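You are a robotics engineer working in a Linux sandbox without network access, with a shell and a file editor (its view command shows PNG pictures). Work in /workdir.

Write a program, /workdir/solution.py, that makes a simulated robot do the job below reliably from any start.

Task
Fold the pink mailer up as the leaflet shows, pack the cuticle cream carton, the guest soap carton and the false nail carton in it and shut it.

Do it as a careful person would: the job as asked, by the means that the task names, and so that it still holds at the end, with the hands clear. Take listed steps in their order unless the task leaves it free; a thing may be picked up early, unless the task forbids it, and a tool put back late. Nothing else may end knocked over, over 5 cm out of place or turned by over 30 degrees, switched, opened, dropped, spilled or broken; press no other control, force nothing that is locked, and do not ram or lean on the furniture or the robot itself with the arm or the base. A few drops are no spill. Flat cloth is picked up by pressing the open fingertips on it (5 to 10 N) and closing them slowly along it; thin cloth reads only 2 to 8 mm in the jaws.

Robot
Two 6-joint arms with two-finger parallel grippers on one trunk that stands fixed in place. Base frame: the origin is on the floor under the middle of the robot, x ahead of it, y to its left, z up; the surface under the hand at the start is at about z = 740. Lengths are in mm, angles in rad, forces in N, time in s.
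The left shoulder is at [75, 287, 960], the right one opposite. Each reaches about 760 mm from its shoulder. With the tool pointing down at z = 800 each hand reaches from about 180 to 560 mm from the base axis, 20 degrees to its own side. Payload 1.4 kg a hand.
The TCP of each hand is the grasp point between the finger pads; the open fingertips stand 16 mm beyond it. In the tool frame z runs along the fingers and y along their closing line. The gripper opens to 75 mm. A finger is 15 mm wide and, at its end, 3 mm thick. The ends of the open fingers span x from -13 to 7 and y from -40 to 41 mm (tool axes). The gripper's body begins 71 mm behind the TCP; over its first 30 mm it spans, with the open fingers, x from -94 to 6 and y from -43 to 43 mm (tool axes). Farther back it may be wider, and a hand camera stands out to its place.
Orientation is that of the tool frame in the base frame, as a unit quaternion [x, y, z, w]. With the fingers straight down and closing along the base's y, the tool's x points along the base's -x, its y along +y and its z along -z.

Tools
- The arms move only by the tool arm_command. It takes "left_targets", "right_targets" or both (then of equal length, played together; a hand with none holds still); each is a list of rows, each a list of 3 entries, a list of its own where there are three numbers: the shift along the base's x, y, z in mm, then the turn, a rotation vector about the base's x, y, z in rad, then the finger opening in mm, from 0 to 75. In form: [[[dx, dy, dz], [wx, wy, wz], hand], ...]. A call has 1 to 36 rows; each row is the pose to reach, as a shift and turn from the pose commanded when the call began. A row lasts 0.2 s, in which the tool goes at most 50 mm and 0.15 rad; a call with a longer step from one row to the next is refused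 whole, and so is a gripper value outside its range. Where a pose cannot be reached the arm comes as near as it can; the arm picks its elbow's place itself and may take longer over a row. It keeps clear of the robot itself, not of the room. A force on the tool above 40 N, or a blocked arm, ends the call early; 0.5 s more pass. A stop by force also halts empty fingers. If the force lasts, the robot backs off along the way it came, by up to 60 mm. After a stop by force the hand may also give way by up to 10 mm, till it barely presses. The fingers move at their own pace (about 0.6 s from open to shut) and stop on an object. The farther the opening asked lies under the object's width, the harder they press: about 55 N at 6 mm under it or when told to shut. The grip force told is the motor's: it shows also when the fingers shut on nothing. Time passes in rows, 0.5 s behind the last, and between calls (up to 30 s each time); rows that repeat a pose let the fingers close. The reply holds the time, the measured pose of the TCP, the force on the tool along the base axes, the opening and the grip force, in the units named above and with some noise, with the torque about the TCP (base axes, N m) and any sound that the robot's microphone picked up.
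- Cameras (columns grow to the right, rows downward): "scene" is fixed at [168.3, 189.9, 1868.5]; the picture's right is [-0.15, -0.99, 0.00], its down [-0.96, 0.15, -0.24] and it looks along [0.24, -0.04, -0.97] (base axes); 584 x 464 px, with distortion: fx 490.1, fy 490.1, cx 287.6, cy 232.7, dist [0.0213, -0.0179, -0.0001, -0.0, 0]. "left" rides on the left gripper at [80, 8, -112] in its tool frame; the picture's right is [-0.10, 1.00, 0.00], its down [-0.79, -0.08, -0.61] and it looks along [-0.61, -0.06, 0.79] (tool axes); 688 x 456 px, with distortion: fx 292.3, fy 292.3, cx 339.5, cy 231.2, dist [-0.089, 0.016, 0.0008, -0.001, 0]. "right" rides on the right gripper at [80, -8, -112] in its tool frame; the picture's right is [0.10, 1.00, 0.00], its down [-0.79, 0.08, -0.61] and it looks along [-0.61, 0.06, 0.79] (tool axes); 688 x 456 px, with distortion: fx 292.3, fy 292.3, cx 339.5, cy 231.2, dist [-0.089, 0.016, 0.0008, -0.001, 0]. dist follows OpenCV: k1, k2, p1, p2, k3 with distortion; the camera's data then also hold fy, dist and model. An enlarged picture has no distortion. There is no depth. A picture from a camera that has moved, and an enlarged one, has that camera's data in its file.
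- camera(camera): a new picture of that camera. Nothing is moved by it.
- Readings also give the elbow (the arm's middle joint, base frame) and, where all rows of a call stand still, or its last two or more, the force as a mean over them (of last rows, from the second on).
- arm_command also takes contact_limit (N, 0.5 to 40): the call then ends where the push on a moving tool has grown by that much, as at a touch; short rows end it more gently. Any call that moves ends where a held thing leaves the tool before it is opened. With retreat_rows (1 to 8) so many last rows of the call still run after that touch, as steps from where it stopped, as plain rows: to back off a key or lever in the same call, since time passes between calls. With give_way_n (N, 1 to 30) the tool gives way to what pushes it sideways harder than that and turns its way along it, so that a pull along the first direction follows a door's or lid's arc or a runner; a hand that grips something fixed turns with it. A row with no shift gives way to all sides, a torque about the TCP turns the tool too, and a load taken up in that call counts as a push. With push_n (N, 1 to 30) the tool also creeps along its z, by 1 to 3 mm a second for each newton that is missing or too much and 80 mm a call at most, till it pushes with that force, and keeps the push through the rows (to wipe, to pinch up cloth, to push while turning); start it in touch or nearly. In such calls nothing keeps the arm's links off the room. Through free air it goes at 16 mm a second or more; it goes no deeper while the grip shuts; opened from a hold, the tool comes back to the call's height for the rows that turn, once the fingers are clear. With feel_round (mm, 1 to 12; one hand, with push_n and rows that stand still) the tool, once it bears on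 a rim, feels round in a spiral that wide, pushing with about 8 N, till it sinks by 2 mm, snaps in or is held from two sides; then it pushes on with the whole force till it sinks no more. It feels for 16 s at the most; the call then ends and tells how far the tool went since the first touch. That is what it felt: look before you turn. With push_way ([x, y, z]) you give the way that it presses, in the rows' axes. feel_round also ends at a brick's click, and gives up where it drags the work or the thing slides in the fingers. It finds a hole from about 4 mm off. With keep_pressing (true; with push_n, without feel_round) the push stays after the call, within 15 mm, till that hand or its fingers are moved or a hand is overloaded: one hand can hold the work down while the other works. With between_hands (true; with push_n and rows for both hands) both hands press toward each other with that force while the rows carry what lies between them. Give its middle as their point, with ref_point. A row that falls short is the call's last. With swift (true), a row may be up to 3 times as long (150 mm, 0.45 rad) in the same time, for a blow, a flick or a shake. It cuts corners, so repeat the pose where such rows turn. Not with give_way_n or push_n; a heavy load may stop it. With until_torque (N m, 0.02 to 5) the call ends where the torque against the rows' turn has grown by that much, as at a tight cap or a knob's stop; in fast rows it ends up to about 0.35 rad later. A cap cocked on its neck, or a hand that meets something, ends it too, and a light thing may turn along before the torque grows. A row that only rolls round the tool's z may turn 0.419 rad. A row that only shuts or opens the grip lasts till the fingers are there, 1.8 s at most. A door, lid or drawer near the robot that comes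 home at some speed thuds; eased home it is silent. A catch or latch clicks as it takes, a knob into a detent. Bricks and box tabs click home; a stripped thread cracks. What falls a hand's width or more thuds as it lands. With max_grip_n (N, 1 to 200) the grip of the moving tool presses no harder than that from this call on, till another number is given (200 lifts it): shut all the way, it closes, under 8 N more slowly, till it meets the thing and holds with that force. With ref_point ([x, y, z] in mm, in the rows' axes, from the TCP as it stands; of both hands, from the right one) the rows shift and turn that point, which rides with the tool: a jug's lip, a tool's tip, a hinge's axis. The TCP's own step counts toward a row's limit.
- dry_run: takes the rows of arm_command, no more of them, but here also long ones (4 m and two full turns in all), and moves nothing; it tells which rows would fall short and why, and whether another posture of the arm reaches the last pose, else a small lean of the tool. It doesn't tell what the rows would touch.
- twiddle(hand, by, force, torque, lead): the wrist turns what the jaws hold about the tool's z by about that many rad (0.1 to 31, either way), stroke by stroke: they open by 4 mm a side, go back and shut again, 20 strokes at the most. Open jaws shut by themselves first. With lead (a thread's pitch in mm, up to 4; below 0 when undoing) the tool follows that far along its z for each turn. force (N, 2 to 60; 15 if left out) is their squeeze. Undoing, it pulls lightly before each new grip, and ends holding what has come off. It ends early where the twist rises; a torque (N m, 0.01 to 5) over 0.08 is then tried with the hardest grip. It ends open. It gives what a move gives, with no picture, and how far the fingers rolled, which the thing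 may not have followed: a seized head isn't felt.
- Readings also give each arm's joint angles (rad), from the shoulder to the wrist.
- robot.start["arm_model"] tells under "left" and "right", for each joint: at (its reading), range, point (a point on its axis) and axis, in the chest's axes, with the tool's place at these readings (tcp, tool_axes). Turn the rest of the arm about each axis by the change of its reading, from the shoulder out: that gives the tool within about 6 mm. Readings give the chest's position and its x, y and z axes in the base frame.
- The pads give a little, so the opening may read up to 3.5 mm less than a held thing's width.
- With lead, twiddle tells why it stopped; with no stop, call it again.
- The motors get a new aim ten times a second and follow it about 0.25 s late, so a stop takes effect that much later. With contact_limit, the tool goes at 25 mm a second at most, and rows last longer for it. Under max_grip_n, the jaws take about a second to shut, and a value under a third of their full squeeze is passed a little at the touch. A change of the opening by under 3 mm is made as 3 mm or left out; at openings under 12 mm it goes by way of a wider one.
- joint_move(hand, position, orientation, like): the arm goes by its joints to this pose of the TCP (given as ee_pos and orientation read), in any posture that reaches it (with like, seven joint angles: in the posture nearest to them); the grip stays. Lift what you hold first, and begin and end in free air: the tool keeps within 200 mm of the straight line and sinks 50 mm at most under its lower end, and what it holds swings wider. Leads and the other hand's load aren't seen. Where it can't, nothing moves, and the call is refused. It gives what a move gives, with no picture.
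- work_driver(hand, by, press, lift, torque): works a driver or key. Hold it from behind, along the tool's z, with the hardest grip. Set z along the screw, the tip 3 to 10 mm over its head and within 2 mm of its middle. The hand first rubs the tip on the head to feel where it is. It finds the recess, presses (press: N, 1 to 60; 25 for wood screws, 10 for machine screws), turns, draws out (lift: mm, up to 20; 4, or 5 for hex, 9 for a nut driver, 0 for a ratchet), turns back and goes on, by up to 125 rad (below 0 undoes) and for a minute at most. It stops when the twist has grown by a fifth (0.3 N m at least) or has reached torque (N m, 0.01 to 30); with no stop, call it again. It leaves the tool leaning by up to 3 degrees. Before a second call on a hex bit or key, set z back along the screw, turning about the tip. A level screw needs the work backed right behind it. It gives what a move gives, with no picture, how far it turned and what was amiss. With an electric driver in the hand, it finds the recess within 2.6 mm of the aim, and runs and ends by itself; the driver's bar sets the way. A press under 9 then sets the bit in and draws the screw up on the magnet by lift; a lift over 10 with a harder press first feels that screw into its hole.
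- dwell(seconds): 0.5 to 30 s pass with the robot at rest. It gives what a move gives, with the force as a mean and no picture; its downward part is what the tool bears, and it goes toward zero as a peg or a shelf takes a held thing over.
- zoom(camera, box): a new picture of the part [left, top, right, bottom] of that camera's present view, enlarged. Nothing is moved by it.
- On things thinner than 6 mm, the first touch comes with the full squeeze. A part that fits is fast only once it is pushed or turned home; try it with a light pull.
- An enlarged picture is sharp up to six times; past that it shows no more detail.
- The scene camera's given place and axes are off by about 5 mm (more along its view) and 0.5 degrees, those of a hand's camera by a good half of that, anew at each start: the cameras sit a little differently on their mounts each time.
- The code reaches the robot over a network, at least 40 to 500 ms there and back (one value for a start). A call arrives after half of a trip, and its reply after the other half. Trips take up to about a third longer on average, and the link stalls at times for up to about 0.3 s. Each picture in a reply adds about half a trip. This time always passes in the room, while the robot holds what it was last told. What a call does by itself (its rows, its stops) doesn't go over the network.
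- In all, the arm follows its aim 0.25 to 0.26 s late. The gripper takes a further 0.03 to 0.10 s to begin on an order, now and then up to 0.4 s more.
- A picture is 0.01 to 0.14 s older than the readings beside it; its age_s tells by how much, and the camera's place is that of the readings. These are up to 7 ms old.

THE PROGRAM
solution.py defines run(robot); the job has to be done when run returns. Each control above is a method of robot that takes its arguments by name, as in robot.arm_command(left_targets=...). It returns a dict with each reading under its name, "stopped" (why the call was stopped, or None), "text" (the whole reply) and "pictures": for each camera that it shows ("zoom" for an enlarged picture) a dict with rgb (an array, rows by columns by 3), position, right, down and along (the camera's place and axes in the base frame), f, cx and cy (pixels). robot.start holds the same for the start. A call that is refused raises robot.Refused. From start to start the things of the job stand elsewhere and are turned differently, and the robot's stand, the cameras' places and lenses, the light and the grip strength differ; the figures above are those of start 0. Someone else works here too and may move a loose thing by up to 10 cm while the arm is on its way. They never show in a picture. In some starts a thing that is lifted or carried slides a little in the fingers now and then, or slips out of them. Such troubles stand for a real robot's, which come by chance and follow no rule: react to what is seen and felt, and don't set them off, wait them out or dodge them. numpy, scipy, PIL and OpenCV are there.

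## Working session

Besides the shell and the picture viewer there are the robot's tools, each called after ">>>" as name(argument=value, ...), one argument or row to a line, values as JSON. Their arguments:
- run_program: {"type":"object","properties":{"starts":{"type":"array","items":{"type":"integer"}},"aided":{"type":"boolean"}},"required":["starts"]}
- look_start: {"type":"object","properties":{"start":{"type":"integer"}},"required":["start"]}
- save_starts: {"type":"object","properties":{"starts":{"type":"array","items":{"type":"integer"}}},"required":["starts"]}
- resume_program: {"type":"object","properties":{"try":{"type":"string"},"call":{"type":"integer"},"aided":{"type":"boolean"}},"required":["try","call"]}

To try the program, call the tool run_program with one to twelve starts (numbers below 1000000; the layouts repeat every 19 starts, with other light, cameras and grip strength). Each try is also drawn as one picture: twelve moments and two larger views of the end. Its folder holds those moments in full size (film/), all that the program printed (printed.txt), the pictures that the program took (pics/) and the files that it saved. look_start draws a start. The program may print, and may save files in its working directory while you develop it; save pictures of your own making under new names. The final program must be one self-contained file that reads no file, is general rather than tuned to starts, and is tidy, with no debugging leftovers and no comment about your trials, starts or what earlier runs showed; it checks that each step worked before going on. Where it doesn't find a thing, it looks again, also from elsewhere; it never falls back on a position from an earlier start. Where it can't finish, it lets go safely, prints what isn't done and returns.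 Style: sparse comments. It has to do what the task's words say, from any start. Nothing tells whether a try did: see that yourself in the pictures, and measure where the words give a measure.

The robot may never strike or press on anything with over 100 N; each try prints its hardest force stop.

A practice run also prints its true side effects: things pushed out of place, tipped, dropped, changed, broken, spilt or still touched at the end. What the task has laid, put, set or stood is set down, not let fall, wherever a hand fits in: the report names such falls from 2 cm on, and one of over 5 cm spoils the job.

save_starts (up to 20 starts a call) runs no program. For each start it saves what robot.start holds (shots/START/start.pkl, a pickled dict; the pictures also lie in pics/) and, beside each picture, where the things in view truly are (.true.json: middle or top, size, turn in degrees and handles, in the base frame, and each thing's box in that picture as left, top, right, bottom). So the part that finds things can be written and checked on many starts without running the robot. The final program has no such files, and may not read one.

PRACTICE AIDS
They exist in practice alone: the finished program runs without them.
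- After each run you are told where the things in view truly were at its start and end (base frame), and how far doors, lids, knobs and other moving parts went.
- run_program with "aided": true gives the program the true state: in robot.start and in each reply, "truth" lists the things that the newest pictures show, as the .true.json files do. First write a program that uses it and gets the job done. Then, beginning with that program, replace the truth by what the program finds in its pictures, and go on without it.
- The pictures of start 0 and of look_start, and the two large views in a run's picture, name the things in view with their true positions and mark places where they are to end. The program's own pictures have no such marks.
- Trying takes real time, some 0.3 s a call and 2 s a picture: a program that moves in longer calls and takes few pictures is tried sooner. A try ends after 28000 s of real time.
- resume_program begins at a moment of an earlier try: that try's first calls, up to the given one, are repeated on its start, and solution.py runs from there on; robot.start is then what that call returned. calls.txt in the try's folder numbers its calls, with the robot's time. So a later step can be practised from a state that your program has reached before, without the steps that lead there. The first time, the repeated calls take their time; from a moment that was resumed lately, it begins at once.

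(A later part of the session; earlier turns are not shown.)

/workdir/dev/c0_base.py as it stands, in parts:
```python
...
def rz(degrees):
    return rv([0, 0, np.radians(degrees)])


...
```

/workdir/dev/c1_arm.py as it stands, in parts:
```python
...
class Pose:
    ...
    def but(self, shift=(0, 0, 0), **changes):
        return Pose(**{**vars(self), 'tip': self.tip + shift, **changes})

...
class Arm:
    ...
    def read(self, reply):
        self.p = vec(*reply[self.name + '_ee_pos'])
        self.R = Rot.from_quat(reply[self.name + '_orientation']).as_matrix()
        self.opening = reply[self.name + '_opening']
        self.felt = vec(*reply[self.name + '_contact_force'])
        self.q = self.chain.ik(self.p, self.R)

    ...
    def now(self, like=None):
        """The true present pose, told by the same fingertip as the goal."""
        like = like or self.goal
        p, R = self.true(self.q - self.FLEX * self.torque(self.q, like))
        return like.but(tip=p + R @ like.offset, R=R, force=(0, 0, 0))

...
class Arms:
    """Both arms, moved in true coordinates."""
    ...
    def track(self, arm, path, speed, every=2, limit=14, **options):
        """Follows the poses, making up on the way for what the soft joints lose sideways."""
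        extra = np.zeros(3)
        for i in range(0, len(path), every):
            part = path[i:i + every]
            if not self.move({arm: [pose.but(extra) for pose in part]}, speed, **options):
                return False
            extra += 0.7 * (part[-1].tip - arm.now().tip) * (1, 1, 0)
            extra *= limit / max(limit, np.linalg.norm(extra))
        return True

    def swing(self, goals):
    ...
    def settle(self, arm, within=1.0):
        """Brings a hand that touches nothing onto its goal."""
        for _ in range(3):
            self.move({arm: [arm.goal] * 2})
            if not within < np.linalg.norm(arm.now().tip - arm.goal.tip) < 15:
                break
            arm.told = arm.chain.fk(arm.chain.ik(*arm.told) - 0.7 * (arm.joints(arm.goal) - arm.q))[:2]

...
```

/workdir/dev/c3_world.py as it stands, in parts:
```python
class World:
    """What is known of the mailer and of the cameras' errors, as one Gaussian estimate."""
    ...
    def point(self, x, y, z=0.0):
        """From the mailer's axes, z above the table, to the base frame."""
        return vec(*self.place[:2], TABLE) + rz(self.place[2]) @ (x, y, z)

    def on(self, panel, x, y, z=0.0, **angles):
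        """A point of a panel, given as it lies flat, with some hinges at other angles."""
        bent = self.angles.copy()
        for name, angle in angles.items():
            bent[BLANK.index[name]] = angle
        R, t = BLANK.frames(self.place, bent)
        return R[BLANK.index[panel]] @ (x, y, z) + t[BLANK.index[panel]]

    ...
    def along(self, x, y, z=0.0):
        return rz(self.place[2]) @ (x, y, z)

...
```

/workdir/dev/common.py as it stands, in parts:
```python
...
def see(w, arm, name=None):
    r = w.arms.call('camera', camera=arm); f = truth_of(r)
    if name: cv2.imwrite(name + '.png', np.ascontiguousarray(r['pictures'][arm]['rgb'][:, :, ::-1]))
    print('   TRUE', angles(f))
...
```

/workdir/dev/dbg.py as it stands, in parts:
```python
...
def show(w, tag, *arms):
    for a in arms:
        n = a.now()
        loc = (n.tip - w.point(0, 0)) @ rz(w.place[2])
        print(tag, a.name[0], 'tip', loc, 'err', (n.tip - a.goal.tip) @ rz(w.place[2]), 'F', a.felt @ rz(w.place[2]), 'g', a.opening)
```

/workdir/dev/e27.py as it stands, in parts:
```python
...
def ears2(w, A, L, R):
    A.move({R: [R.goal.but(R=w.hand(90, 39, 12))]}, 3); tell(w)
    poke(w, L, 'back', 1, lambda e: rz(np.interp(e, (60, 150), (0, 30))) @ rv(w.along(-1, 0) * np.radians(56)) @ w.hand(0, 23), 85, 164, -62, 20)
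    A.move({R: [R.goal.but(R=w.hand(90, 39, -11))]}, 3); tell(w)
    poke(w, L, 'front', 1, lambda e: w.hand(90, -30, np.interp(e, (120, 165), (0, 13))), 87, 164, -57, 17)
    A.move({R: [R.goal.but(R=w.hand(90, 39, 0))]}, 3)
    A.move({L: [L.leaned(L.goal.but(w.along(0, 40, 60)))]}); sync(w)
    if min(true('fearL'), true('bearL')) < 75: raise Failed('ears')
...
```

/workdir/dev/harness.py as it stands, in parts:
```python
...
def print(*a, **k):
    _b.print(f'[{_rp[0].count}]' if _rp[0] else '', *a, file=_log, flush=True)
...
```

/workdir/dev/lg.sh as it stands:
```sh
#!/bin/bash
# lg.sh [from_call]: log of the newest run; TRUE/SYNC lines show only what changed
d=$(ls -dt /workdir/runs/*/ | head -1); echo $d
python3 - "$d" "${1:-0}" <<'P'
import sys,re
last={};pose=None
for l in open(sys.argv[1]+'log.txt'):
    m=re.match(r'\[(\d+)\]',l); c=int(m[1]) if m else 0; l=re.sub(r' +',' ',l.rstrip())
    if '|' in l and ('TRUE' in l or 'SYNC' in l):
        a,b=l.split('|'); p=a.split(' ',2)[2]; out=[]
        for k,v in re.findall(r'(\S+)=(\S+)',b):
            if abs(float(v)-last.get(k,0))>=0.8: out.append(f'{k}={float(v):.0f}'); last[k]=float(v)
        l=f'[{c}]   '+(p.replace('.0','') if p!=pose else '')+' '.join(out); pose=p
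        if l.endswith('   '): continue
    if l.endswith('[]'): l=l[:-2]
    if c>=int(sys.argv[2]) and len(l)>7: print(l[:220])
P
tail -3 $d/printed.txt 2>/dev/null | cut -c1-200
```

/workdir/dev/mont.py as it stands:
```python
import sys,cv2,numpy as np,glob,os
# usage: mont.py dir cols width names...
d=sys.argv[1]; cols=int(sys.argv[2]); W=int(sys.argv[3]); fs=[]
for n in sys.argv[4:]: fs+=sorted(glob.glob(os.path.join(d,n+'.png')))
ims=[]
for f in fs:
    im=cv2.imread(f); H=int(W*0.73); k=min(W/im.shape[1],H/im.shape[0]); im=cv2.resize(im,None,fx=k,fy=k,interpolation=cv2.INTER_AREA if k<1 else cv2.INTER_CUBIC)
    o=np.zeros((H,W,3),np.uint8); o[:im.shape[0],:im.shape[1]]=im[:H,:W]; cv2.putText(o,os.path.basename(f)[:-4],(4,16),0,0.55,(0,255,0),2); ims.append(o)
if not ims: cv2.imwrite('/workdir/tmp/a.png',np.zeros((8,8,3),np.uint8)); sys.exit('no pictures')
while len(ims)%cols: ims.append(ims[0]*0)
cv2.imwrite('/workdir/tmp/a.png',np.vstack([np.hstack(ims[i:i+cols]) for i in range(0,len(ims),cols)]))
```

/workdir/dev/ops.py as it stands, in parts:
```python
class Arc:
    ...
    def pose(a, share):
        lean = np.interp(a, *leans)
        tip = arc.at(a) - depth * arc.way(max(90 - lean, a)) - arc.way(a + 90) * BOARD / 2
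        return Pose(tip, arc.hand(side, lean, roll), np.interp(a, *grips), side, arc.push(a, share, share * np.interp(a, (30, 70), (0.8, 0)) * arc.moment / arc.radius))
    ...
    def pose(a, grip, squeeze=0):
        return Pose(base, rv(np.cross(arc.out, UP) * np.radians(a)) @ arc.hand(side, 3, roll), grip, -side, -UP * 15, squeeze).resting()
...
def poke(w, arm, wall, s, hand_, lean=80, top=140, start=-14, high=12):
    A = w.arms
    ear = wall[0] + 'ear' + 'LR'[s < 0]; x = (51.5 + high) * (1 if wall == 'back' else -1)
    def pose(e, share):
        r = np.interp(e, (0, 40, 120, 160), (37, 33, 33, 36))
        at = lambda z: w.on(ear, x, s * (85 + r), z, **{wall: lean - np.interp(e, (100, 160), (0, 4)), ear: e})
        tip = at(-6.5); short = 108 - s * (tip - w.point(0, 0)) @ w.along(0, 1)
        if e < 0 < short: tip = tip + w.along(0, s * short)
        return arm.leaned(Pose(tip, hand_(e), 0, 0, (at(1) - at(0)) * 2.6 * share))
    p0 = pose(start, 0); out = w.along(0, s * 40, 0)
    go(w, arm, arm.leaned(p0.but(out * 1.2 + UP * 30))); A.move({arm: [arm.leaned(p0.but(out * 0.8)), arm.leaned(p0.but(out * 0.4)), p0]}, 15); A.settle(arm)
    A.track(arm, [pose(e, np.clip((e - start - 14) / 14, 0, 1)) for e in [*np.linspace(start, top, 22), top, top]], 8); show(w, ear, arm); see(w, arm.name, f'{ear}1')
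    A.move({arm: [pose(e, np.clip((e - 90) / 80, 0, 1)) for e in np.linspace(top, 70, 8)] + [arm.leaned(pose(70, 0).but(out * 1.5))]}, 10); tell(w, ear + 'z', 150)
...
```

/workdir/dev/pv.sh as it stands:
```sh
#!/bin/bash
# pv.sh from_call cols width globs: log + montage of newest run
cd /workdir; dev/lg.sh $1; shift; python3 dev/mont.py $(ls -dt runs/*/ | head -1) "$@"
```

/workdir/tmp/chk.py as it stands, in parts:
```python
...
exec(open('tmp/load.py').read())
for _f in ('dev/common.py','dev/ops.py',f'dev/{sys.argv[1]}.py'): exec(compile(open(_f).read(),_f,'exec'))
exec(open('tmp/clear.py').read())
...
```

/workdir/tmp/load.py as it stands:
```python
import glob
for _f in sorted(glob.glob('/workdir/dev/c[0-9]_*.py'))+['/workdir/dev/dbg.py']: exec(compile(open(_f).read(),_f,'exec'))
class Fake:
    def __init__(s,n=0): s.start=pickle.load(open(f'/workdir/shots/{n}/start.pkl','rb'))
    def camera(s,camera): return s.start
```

View /workdir/tmp/a.png

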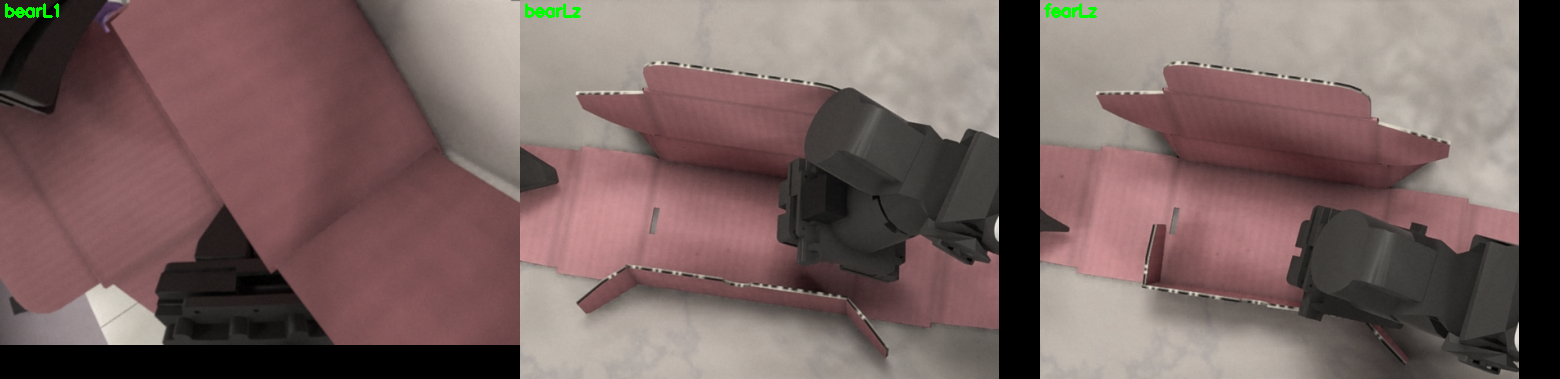

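```bash
cd /workdir && sed -n 274,295p runs/071_start0/calls.txt | cut -c1-220; ls runs/071_start0/ runs/071_start0/film | head -50 | tr '\n' ' '; cat > tmp/t.py <<'E'
exec(open('tmp/load.py').read())
ck=pickle.load(open('runs/071_start0/ears2.ck','rb'))
print(ck['x'][:20], ck['arms']['left']['goal']['tip'], ck['arms']['left']['opening'])
A=Arms(Fake(0)); w=World(A); w.x[:]=ck['x']
for e in (-62,-40,0,45,90): print(e,(w.on('bearL',71.5,122,-6.5,back=85,bearL=e)-w.point(0,0))@rz(w.place[2]))
E
python3 tmp/t.py
```

```text
274 418.8 s arm_command
275 419.1 s camera
276 419.5 s zoom
277 424.1 s arm_command
278 426.3 s arm_command
279 427.5 s arm_command
280 428.7 s arm_command
281 429.9 s arm_command
282 431.2 s arm_command
283 432.4 s arm_command
284 433.6 s arm_command
285 434.8 s arm_command
286 436.0 s arm_command
287 437.1 s arm_command
288 438.3 s arm_command
289 439.7 s arm_command
290 441.1 s arm_command
291 442.3 s arm_command
292 443.5 s arm_command
293 444.6 s arm_command
294 444.9 s camera
295 448.9 s arm_command
runs/071_start0/: bearL1.png bearLz.png calls.txt ears2.ck fearL1.png fearLz.png film film.png log.txt pics printed.txt solution.py  runs/071_start0/film: 00_416s.png 01_416s.png 02_419s.png 03_419s.png 04_419s.png 05_442s.png 06_442s.png 07_466s.png 08_466s.png 09_466s.png 10_485s.png 11_485s.png [362.  263.  -17.    0.   94.8  90.7  -0.1  -0.3 -40.5 -42.4   1.4  -0.    0.1   0.1 -40.5 -42.6   0.9   0.   -0.3   0.2] [387.1 482.1 910. ] 0.0
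-62 [88.8 96.6 18.2]
-40 [ 81.9 109.2  18.8]
0 [ 59.7 122.   20.8]
45 [ 31.8 115.8  23.2]
90 [16.4 91.5 24.5]
```

```bash
cd /workdir && python3 - <<'E'
s=open('dev/ops.py').read()
s=s.replace("p0]}, 15); A.settle(arm)\n    A.track","p0]}, 15); show(w, 'arrived', arm); A.settle(arm); show(w, 'settled', arm); see(w, arm.name, ear + '0')\n    A.track")
open('dev/ops.py','w').write(s)
s=open('dev/c1_arm.py').read()
s=s.replace("            extra *= limit / max(limit, np.linalg.norm(extra))\n","            extra *= limit / max(limit, np.linalg.norm(extra))\n            print('track', (part[-1].tip - arm.now().tip).round(), extra.round(), arm.felt.round())  # DEBUG\n")
open('dev/c1_arm.py','w').write(s)
E
dev/mk.sh e27 068 ears2
```

```text
068_start0 273
```

>>> resume_program(
  try="068_start0",
  call=273,
  aided=true,
)

```text
start 0: the program crashed; ended at 486 s after 50 calls; force stops 0; side effects: gift is still touched; picture: runs/072_start0/film.png
truly, at the start (base frame, mm): pink mailer middle [381.0, 204.0, 741.0], turned -89.0 degrees; cuticle cream carton middle [433.0, -132.0, 753.0], turned 134.0 degrees; pink mailer top [385.0, 204.0, 743.0], turned -89.0 degrees; guest soap carton middle [389.0, -173.0, 752.0], turned 134.0 degrees; false nail carton middle [344.0, -216.0, 752.0], turned 134.0 degrees; gift tray middle [389.0, -173.0, 746.0], turned 134.0 degrees; pink mailer right front ear middle [301.0, 95.0, 741.0], turned to -0.0 degrees (shut 90.0, open 0.0); pink mailer right inner wall middle [384.0, 15.0, 741.0], turned to -0.0 degrees (shut 90.0, open 0.0); pink mailer front wall middle [299.0, 202.0, 741.0], turned to 0.0 degrees (shut 90.0, open 0.0); pink mailer right outer wall middle [383.0, 84.0, 741.0], turned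 to -0.0 degrees (shut 90.0, open 0.0); pink mailer right wall top middle [383.0, 49.0, 741.0], turned to -0.0 degrees (shut 90.0, open 0.0); pink mailer right back ear middle [464.0, 97.0, 741.0], turned to 0.0 degrees (shut 90.0, open 0.0); pink mailer left front ear middle [298.0, 310.0, 741.0], turned to -0.0 degrees (shut 90.0, open 0.0); pink mailer back wall middle [464.0, 205.0, 741.0], turned to -0.0 degrees (shut 90.0, open 0.0); pink mailer left outer wall middle [379.0, 324.0, 741.0], turned to -0.0 degrees (shut 90.0, open 0.0); pink mailer left wall top middle [379.0, 358.0, 741.0], turned to -0.0 degrees (shut 90.0, open 0.0)
truly, at the end (base frame, mm): pink mailer middle [362.0, 262.0, 741.0], turned -107.0 degrees; cuticle cream carton middle [433.0, -132.0, 753.0], turned 134.0 degrees; pink mailer top [366.0, 261.0, 743.0], turned -107.0 degrees; guest soap carton middle [389.0, -173.0, 752.0], turned 134.0 degrees; false nail carton middle [344.0, -216.0, 752.0], turned 134.0 degrees; pink mailer right outer wall middle [326.0, 148.0, 742.0], turned to 0.0 degrees (shut 90.0, open 0.0); pink mailer right front ear middle [264.0, 186.0, 769.0], turned to -40.5 degrees (shut 90.0, open 0.0); pink mailer front wall middle [308.0, 279.0, 772.0], turned to 80.2 degrees (shut 90.0, open 0.0); pink mailer right back ear middle [398.0, 145.0, 770.0], turned to -42.6 degrees (shut 90.0, open 0.0); pink mailer right wall top middle [316.0, 115.0, 742.0], turned to -0.3 degrees (shut 90.0, open 0.0); pink mailer left inner wall middle [419.0, 443.0, 742.0], turned to 0.1 degrees (shut 90.0, open 0.0); pink mailer back wall middle [415.0, 246.0, 773.0], turned to 83.8 degrees (shut 90.0, open 0.0); pink mailer left wall top middle [409.0, 410.0, 742.0], turned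 to 0.1 degrees (shut 90.0, open 0.0); pink mailer right inner wall middle [306.0, 82.0, 742.0], turned to 0.2 degrees (shut 90.0, open 0.0); pink mailer right lid wing middle [393.0, 148.0, 854.0], turned to 0.9 degrees (shut 90.0, open 0.0); pink mailer left outer wall middle [398.0, 377.0, 741.0], turned to -0.0 degrees (shut 90.0, open 0.0)
truly, parts that move: pink mailer right front ear turns from 90 (shut) to 0 (open) degrees: -0 at the start, -40.5 to -0 on the way, -40.5 at the end; pink mailer right inner wall turns from 90 (shut) to 0 (open) degrees: -0 at the start, -0 to 0.2 on the way, 0.2 at the end; pink mailer front wall turns from 90 (shut) to 0 (open) degrees: 0 at the start, 0 to 94.9 on the way, 80.2 at the end; pink mailer right outer wall turns from 90 (shut) to 0 (open) degrees: -0 at the start, -0 to -0 on the way, 0 at the end; pink mailer right wall top turns from 90 (shut) to 0 (open) degrees: -0 at the start, -0.3 to -0 on the way, -0.3 at the end; pink mailer right back ear turns from 90 (shut) to 0 (open) degrees: 0 at the start, -42.6 to 0 on the way, -42.6 at the end; pink mailer left front ear turns from 90 (shut) to 0 (open) degrees: -0 at the start, -40.5 to 157.5 on the way, 87.8 at the end; pink mailer back wall turns from 90 (shut) to 0 (open) degrees: -0 at the start, -0 to 90.7 on the way, 83.8 at the end
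Traceback (most recent call last):
  File "solution.py", line 1006, in run
    f(w, w.arms, w.arms.left, w.arms.right)
    ~^^^^^^^^^^^^^^^^^^^^^^^^^^^^^^^^^^^^^^
  File "solution.py", line 961, in ears2
    if min(true('fearL'), true('bearL')) < 75: raise Failed('ears')
                                               ^^^^^^^^^^^^^^^^^^^^
<run_path>.Failed: ears
```

```bash
cd /workdir && dev/pv.sh 252 2 688 '?earL0*' | head -22
```

```text
/workdir/runs/072_start0/
[273] == ears2
[276]   [362, 263, 741] yaw -17 tilt 0 back=84 front=95 fearL=-40 wingL=1 bearR=-43 fearR=-40 wingR=1
[278] arrived l tip [ 82.8 103.6 15.2] err [-6.1 -4.4 -3.1] F [ 2.6 4.9 -3.1] g 0.0
[281] settled l tip [ 89.9 109.3 18.6] err [1.1 1.3 0.4] F [-0.4 0.2 1.3] g 0.0
[282]   [362, 262, 741] yaw -17 tilt 0 bearL=-58
[283] track [ 1. -0. 1.] [ 0. -0. 0.] [ 2. 0. -0.]
[284] track [ 5. -2. 1.] [ 4. -1. 0.] [-3. -3. 1.]
[285] track [4. 2. 2.] [ 7. -0. 0.] [ 3. 1. -1.]
[286] track [3. 3. 1.] [9. 2. 0.] [ 5. 2. -2.]
[287] track [ 2. 2. -3.] [11. 3. 0.] [-0. 1. -1.]
[288] track [ 1. 1. -2.] [11. 4. 0.] [ 4. 3. -2.]
[289] track [ 2. 3. -5.] [12. 6. 0.] [ 3. 2. -1.]
[290] track [-2. 1. -6.] [11. 7. 0.] [ 2. 2. -2.]
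[291] track [-2. 0. -4.] [10. 7. 0.] [ 1. 2. -3.]
[292] track [-2. 1. -5.] [9. 8. 0.] [ 1. 1. -3.]
[293] track [-5. -2. -4.] [5. 6. 0.] [ 1. 2. -1.]
[294] track [-3. -2. -3.] [3. 5. 0.] [ 1. 3. -3.]
[294] bearL l tip [40.7 54.8 27. ] err [-1.3 -4.7 3.3] F [ 0. 2.7 -3. ] g 0.0
[295]   bearL=-43
[301] arrived l tip [-92.2 104. 18.3] err [-5.3 -4. 1.7] F [ 2.2 3.8 -1.9] g 0.0
[304] settled l tip [-84.9 110.1 16.9] err [2. 2.1 0.3] F [-2.3 -0.9 1.6] g 0.0
```

View /workdir/tmp/a.png

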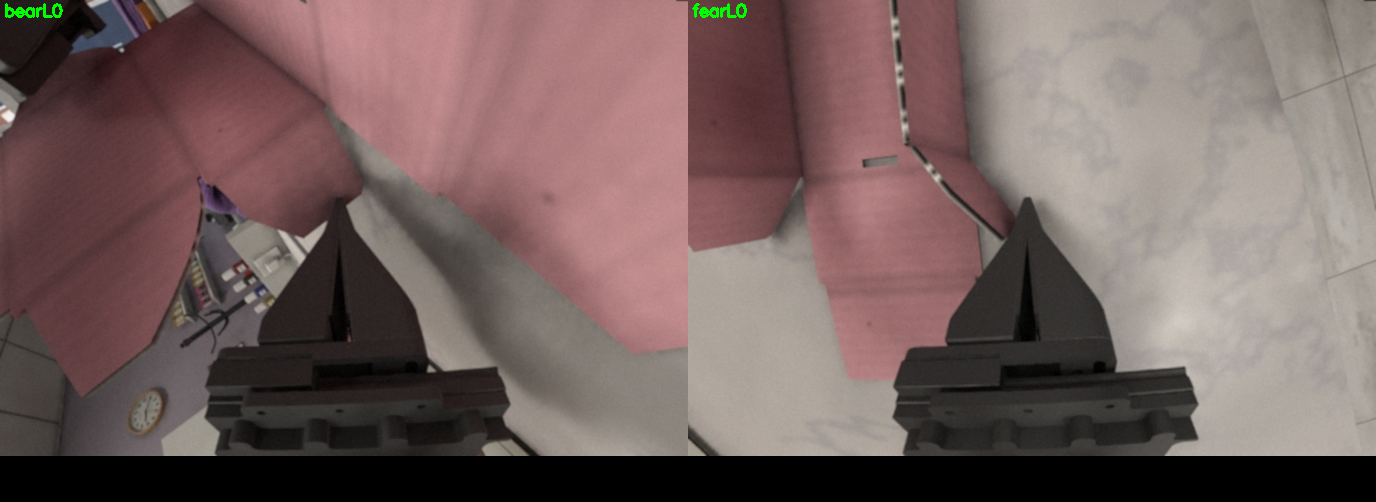

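```bash
cd /workdir && python3 - <<'E'
s=open('dev/ops.py').read()
s=s.replace("    p0 = pose(start, 0); out = w.along(0, s * 40, 0)\n","    p0 = pose(start, 0).but(w.along(np.sign(x) * 16, 0)); out = w.along(0, s * 40, 0)\n")
open('dev/ops.py','w').write(s)
s=open('dev/c1_arm.py').read()
s=''.join(l for l in s.splitlines(True) if '# DEBUG' not in l)
open('dev/c1_arm.py','w').write(s)
E
python3 tmp/chk.py e27 '(362,263,-17)' ears_left | sed -n 3,6p; dev/mk.sh e27 068 ears2
```

```text
== ears2
  near: r/finger/floor -0 at [-15 -54   7]; r/rail/lid -1 at [-15 -54   7]; r/rail/wingR -1 at [-15 -54   7]; r/motor/wingR 6 at [-15 -54   7]; l/finger/wingL 3 at [39 52 24]; r/finger/front -1 at [-15 -54   7]; r/finger/fearR 2 at [-15 -54   7]; l/finger/front 3 at [-38  52  20]
== upright
  near: l/finger/front -1 at [-56  50  52]; l/finger/fearL 5 at [-65  50  52]; l/finger/wingL -1 at [ 72 108 105]
068_start0 273
```

>>> resume_program(
  try="068_start0",
  call=273,
  aided=true,
)

```text
start 0: the program ran to its end; ended at 609 s after 133 calls; force stops 5, the hardest at 56 N; side effects: gift left inner is still touched; picture: runs/073_start0/film.png
truly, at the start (base frame, mm): pink mailer middle [381.0, 204.0, 741.0], turned -89.0 degrees; cuticle cream carton middle [433.0, -132.0, 753.0], turned 134.0 degrees; pink mailer top [385.0, 204.0, 743.0], turned -89.0 degrees; guest soap carton middle [389.0, -173.0, 752.0], turned 134.0 degrees; false nail carton middle [344.0, -216.0, 752.0], turned 134.0 degrees; gift tray middle [389.0, -173.0, 746.0], turned 134.0 degrees; pink mailer right front ear middle [301.0, 95.0, 741.0], turned to -0.0 degrees (shut 90.0, open 0.0); pink mailer right inner wall middle [384.0, 15.0, 741.0], turned to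 -0.0 degrees (shut 90.0, open 0.0); pink mailer front wall middle [299.0, 202.0, 741.0], turned to 0.0 degrees (shut 90.0, open 0.0); pink mailer right outer wall middle [383.0, 84.0, 741.0], turned to -0.0 degrees (shut 90.0, open 0.0); pink mailer right wall top middle [383.0, 49.0, 741.0], turned to -0.0 degrees (shut 90.0, open 0.0); pink mailer right back ear middle [464.0, 97.0, 741.0], turned to 0.0 degrees (shut 90.0, open 0.0); pink mailer left front ear middle [298.0, 310.0, 741.0], turned to -0.0 degrees (shut 90.0, open 0.0); pink mailer back wall middle [464.0, 205.0, 741.0], turned to -0.0 degrees (shut 90.0, open 0.0); pink mailer left outer wall middle [379.0, 324.0, 741.0], turned to -0.0 degrees (shut 90.0, open 0.0); pink mailer left wall top middle [379.0, 358.0, 741.0], turned to -0.0 degrees (shut 90.0, open 0.0)
truly, at the end (base frame, mm): pink mailer middle [372.0, 250.0, 741.0], turned -114.0 degrees; cuticle cream carton middle [433.0, -132.0, 753.0], turned 134.0 degrees; pink mailer top [375.0, 248.0, 743.0], turned -114.0 degrees; guest soap carton middle [389.0, -173.0, 752.0], turned 134.0 degrees; false nail carton middle [344.0, -216.0, 752.0], turned 134.0 degrees; pink mailer left front ear middle [381.0, 339.0, 770.0], turned to 89.0 degrees (shut 90.0, open 0.0); pink mailer left wall top middle [414.0, 345.0, 806.0], turned to 2.8 degrees (shut 90.0, open 0.0); pink mailer left outer wall middle [410.0, 338.0, 772.0], turned to 76.0 degrees (shut 90.0, open 0.0); pink mailer left inner wall middle [415.0, 347.0, 840.0], turned to 8.8 degrees (shut 90.0, open 0.0); pink mailer right outer wall middle [323.0, 140.0, 742.0], turned to 0.3 degrees (shut 90.0, open 0.0); pink mailer right front ear middle [271.0, 183.0, 772.0], turned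 to -40.4 degrees (shut 90.0, open 0.0); pink mailer left back ear middle [437.0, 315.0, 774.0], turned to 87.3 degrees (shut 90.0, open 0.0); pink mailer front wall middle [326.0, 270.0, 773.0], turned to 92.6 degrees (shut 90.0, open 0.0); pink mailer right back ear middle [395.0, 128.0, 769.0], turned to -42.1 degrees (shut 90.0, open 0.0); pink mailer right wall top middle [309.0, 108.0, 742.0], turned to -0.3 degrees (shut 90.0, open 0.0); pink mailer back wall middle [423.0, 227.0, 773.0], turned to 81.8 degrees (shut 90.0, open 0.0)
truly, parts that move: pink mailer right front ear turns from 90 (shut) to 0 (open) degrees: -0 at the start, -40.5 to -0 on the way, -40.4 at the end; pink mailer right inner wall turns from 90 (shut) to 0 (open) degrees: -0 at the start, -0 to 0.2 on the way, 0.2 at the end; pink mailer front wall turns from 90 (shut) to 0 (open) degrees: 0 at the start, 0 to 95.4 on the way, 92.6 at the end; pink mailer right outer wall turns from 90 (shut) to 0 (open) degrees: -0 at the start, -0 to 3.3 on the way, 0.3 at the end; pink mailer right wall top turns from 90 (shut) to 0 (open) degrees: -0 at the start, -0.3 to -0 on the way, -0.3 at the end; pink mailer right back ear turns from 90 (shut) to 0 (open) degrees: 0 at the start, -42.6 to 0 on the way, -42.1 at the end; pink mailer left front ear turns from 90 (shut) to 0 (open) degrees: -0 at the start, -40.5 to 159.5 on the way, 89 at the end; pink mailer back wall turns from 90 (shut) to 0 (open) degrees: -0 at the start, -0 to 92.7 on the way, 81.8 at the end
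```

```bash
cd /workdir && dev/pv.sh 252 4 400 'r[0-9]*'
```

```text
/workdir/runs/073_start0/
[273] == ears2
[276]   [362, 263, 741] yaw -17 tilt 0 back=84 front=95 fearL=-40 wingL=1 bearR=-43 fearR=-40 wingR=1
[278] arrived l tip [101.8 105.2 15.2] err [-3. -2.8 -3. ] F [ 2.8 4.2 -2.8] g 0.0
[281] settled l tip [105. 108.5 19.2] err [0.1 0.5 1. ] F [-2.2 -3. 0.9] g 0.0
[282]   [362, 262, 741] yaw -17 tilt 0 bearL=-43
[294] bearL l tip [41. 54.1 25.4] err [-1.5 -4.8 1.8] F [ 0.3 2.3 -2.1] g 0.0
[295]   back=81 bearL=159
[297]   bearL=87
[301] arrived l tip [-107.7 105. 17.1] err [-4.8 -3. 0.6] F [ 1.2 3.5 -2.3] g 0.0
[304] settled l tip [-102.4 106. 16.3] err [ 0.5 -2. -0.3] F [ 0.1 2.8 -1.7] g 0.0
[317] fearL l tip [-40.4 51.7 22.2] err [-3.5 0.9 1.9] F [-0.2 -0.4 0.2] g 0.0
[318]   front=80 fearL=159
[320]   fearL=87
[323] == upright
[334]   front=93
[344]   back=93 wingL=4 lid=2
[346]   wingL=1
[347] == raise_left
[354] land 2.2078794474092547
[354] landed l tip [-22.6 151.8 4.1] err [-3. 2.9 -3.2] F [-1. -2.6 12.2] g 74.5
[355] shut l tip [-22.1 153.2 4.2] err [-2.5 4.4 -3. ] F [ 1. 0.1 13.6] g 67.6
[356] peeled l tip [-20.6 151.5 3.3] err [-1. 2.6 -4.8] F [-3.5 0.2 22.5] g 63.8
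[357]   innerL=14 topL=9
[359] shut l tip [-21.2 154. 4.1] err [-1.5 5.1 -3.2] F [-2.2 1.1 16.6] g 63.8
[360] peeled l tip [-20.9 152.3 2.8] err [-1.3 3.4 -5.6] F [ 1.5 3.9 11.7] g 58.9
[361]   innerL=30 topL=2
[364]   innerL=9 topL=-0
[365] == roll_left
[375] land 1.387214567160072
[379] in l tip [-17.2 208.8 6.8] err [ 0.8 -5.4 0.8] F [ 1.4 5.1 -1.8] g 49.8
[380] raised l tip [ -3.2 123.2 111.5] err [14.8 49.5 -5.5] F [-1. 17.5 2.7] g 22.0
[381]   [366, 258, 741] yaw -21 tilt 0 fearL=88 innerL=21 outerL=55 topL=8
[382] over l tip [ 11.8 106.7 63. ] err [29.8 71.6 -6.2] F [ 0.3 20.1 7.7] g 22.4
[383]   [368, 255, 741] yaw -22 tilt 0 bearL=88 innerL=13 outerL=60 topL=4
[384] CUT stopped in row 6 (right hand): the force on the tool passed its limit at 42 N (the readings are from after the stop); the commanded pose is now the measured one 
[386]   [366, 253, 741] yaw -22 tilt 0 innerL=12 outerL=56 topL=3 outerR=1
[387] == lock2
[393]   bearL=87 innerL=11 outerL=33 topL=1
[394] roll l tip [-15.4 68.9 97.4] err [2.6 3.7 9.6] F [0.1 3.7 2.1] g 45.6
[395] roll l tip [-18.7 61.9 71.7] err [-0.7 6.9 -0.2] F [0.3 6.2 0. ] g 42.9
[396] roll l tip [-16.9 60.9 58.3] err [1.1 4.6 5.5] F [-0.9 3.8 9.6] g 35.3
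[397] roll l tip [-17.7 76.7 44.5] err [ 0.3 12.2 9.6] F [-8. 6.7 28. ] g 26.6
[398] CUT stopped in row 2 (left hand): the force on the tool passed its limit at 56 N (the readings are from after the stop); the commanded pose is now the measured one 
[398] roll l tip [-18.8 82.3 49.2] err [-0.6 -1.1 -0.7] F [-6.7 -1.3 19.5] g 18.6
[398] == seat_left
[399] CUT stopped in row 2 (left hand): the force on the tool passed its limit at 51 N (the readings are from after the stop); the commanded pose is now the measured one 
[399] pinch l tip [-18.3 92.7 50.1] err [-0.3 -0.2 -0.3] F [-2.2 1.5 11. ] g 21.3
[400]   [369, 250, 741] yaw -25 tilt 0 back=82 bearL=90 fearL=90 outerL=90 topL=-11
[401] CUT stopped in row 6 (left hand): the force on the tool passed its limit at 45 N (the readings are from after the stop); the commanded pose is now the measured one 
[401] slid l tip [-19. 89.2 51.1] err [-1.3 -0.8 -1.4] F [-5.3 -3.7 18.8] g 11.4
[402]   [370, 250, 742] yaw -25 tilt 0 innerL=5 topL=-8
[403] CUT stopped in row 6 (left hand): the force on the tool passed its limit at 44 N (the readings are from after the stop); the commanded pose is now the measured one 
[403] slid l tip [-18.2 86.8 51.3] err [-1.3 -0.8 -1.4] F [-7.9 -1.9 18.6] g 6.1
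[404]   [372, 250, 741] yaw -24 tilt 0 innerL=-2 topL=2
[406]   bearL=87 innerL=9 outerL=76 topL=3
```

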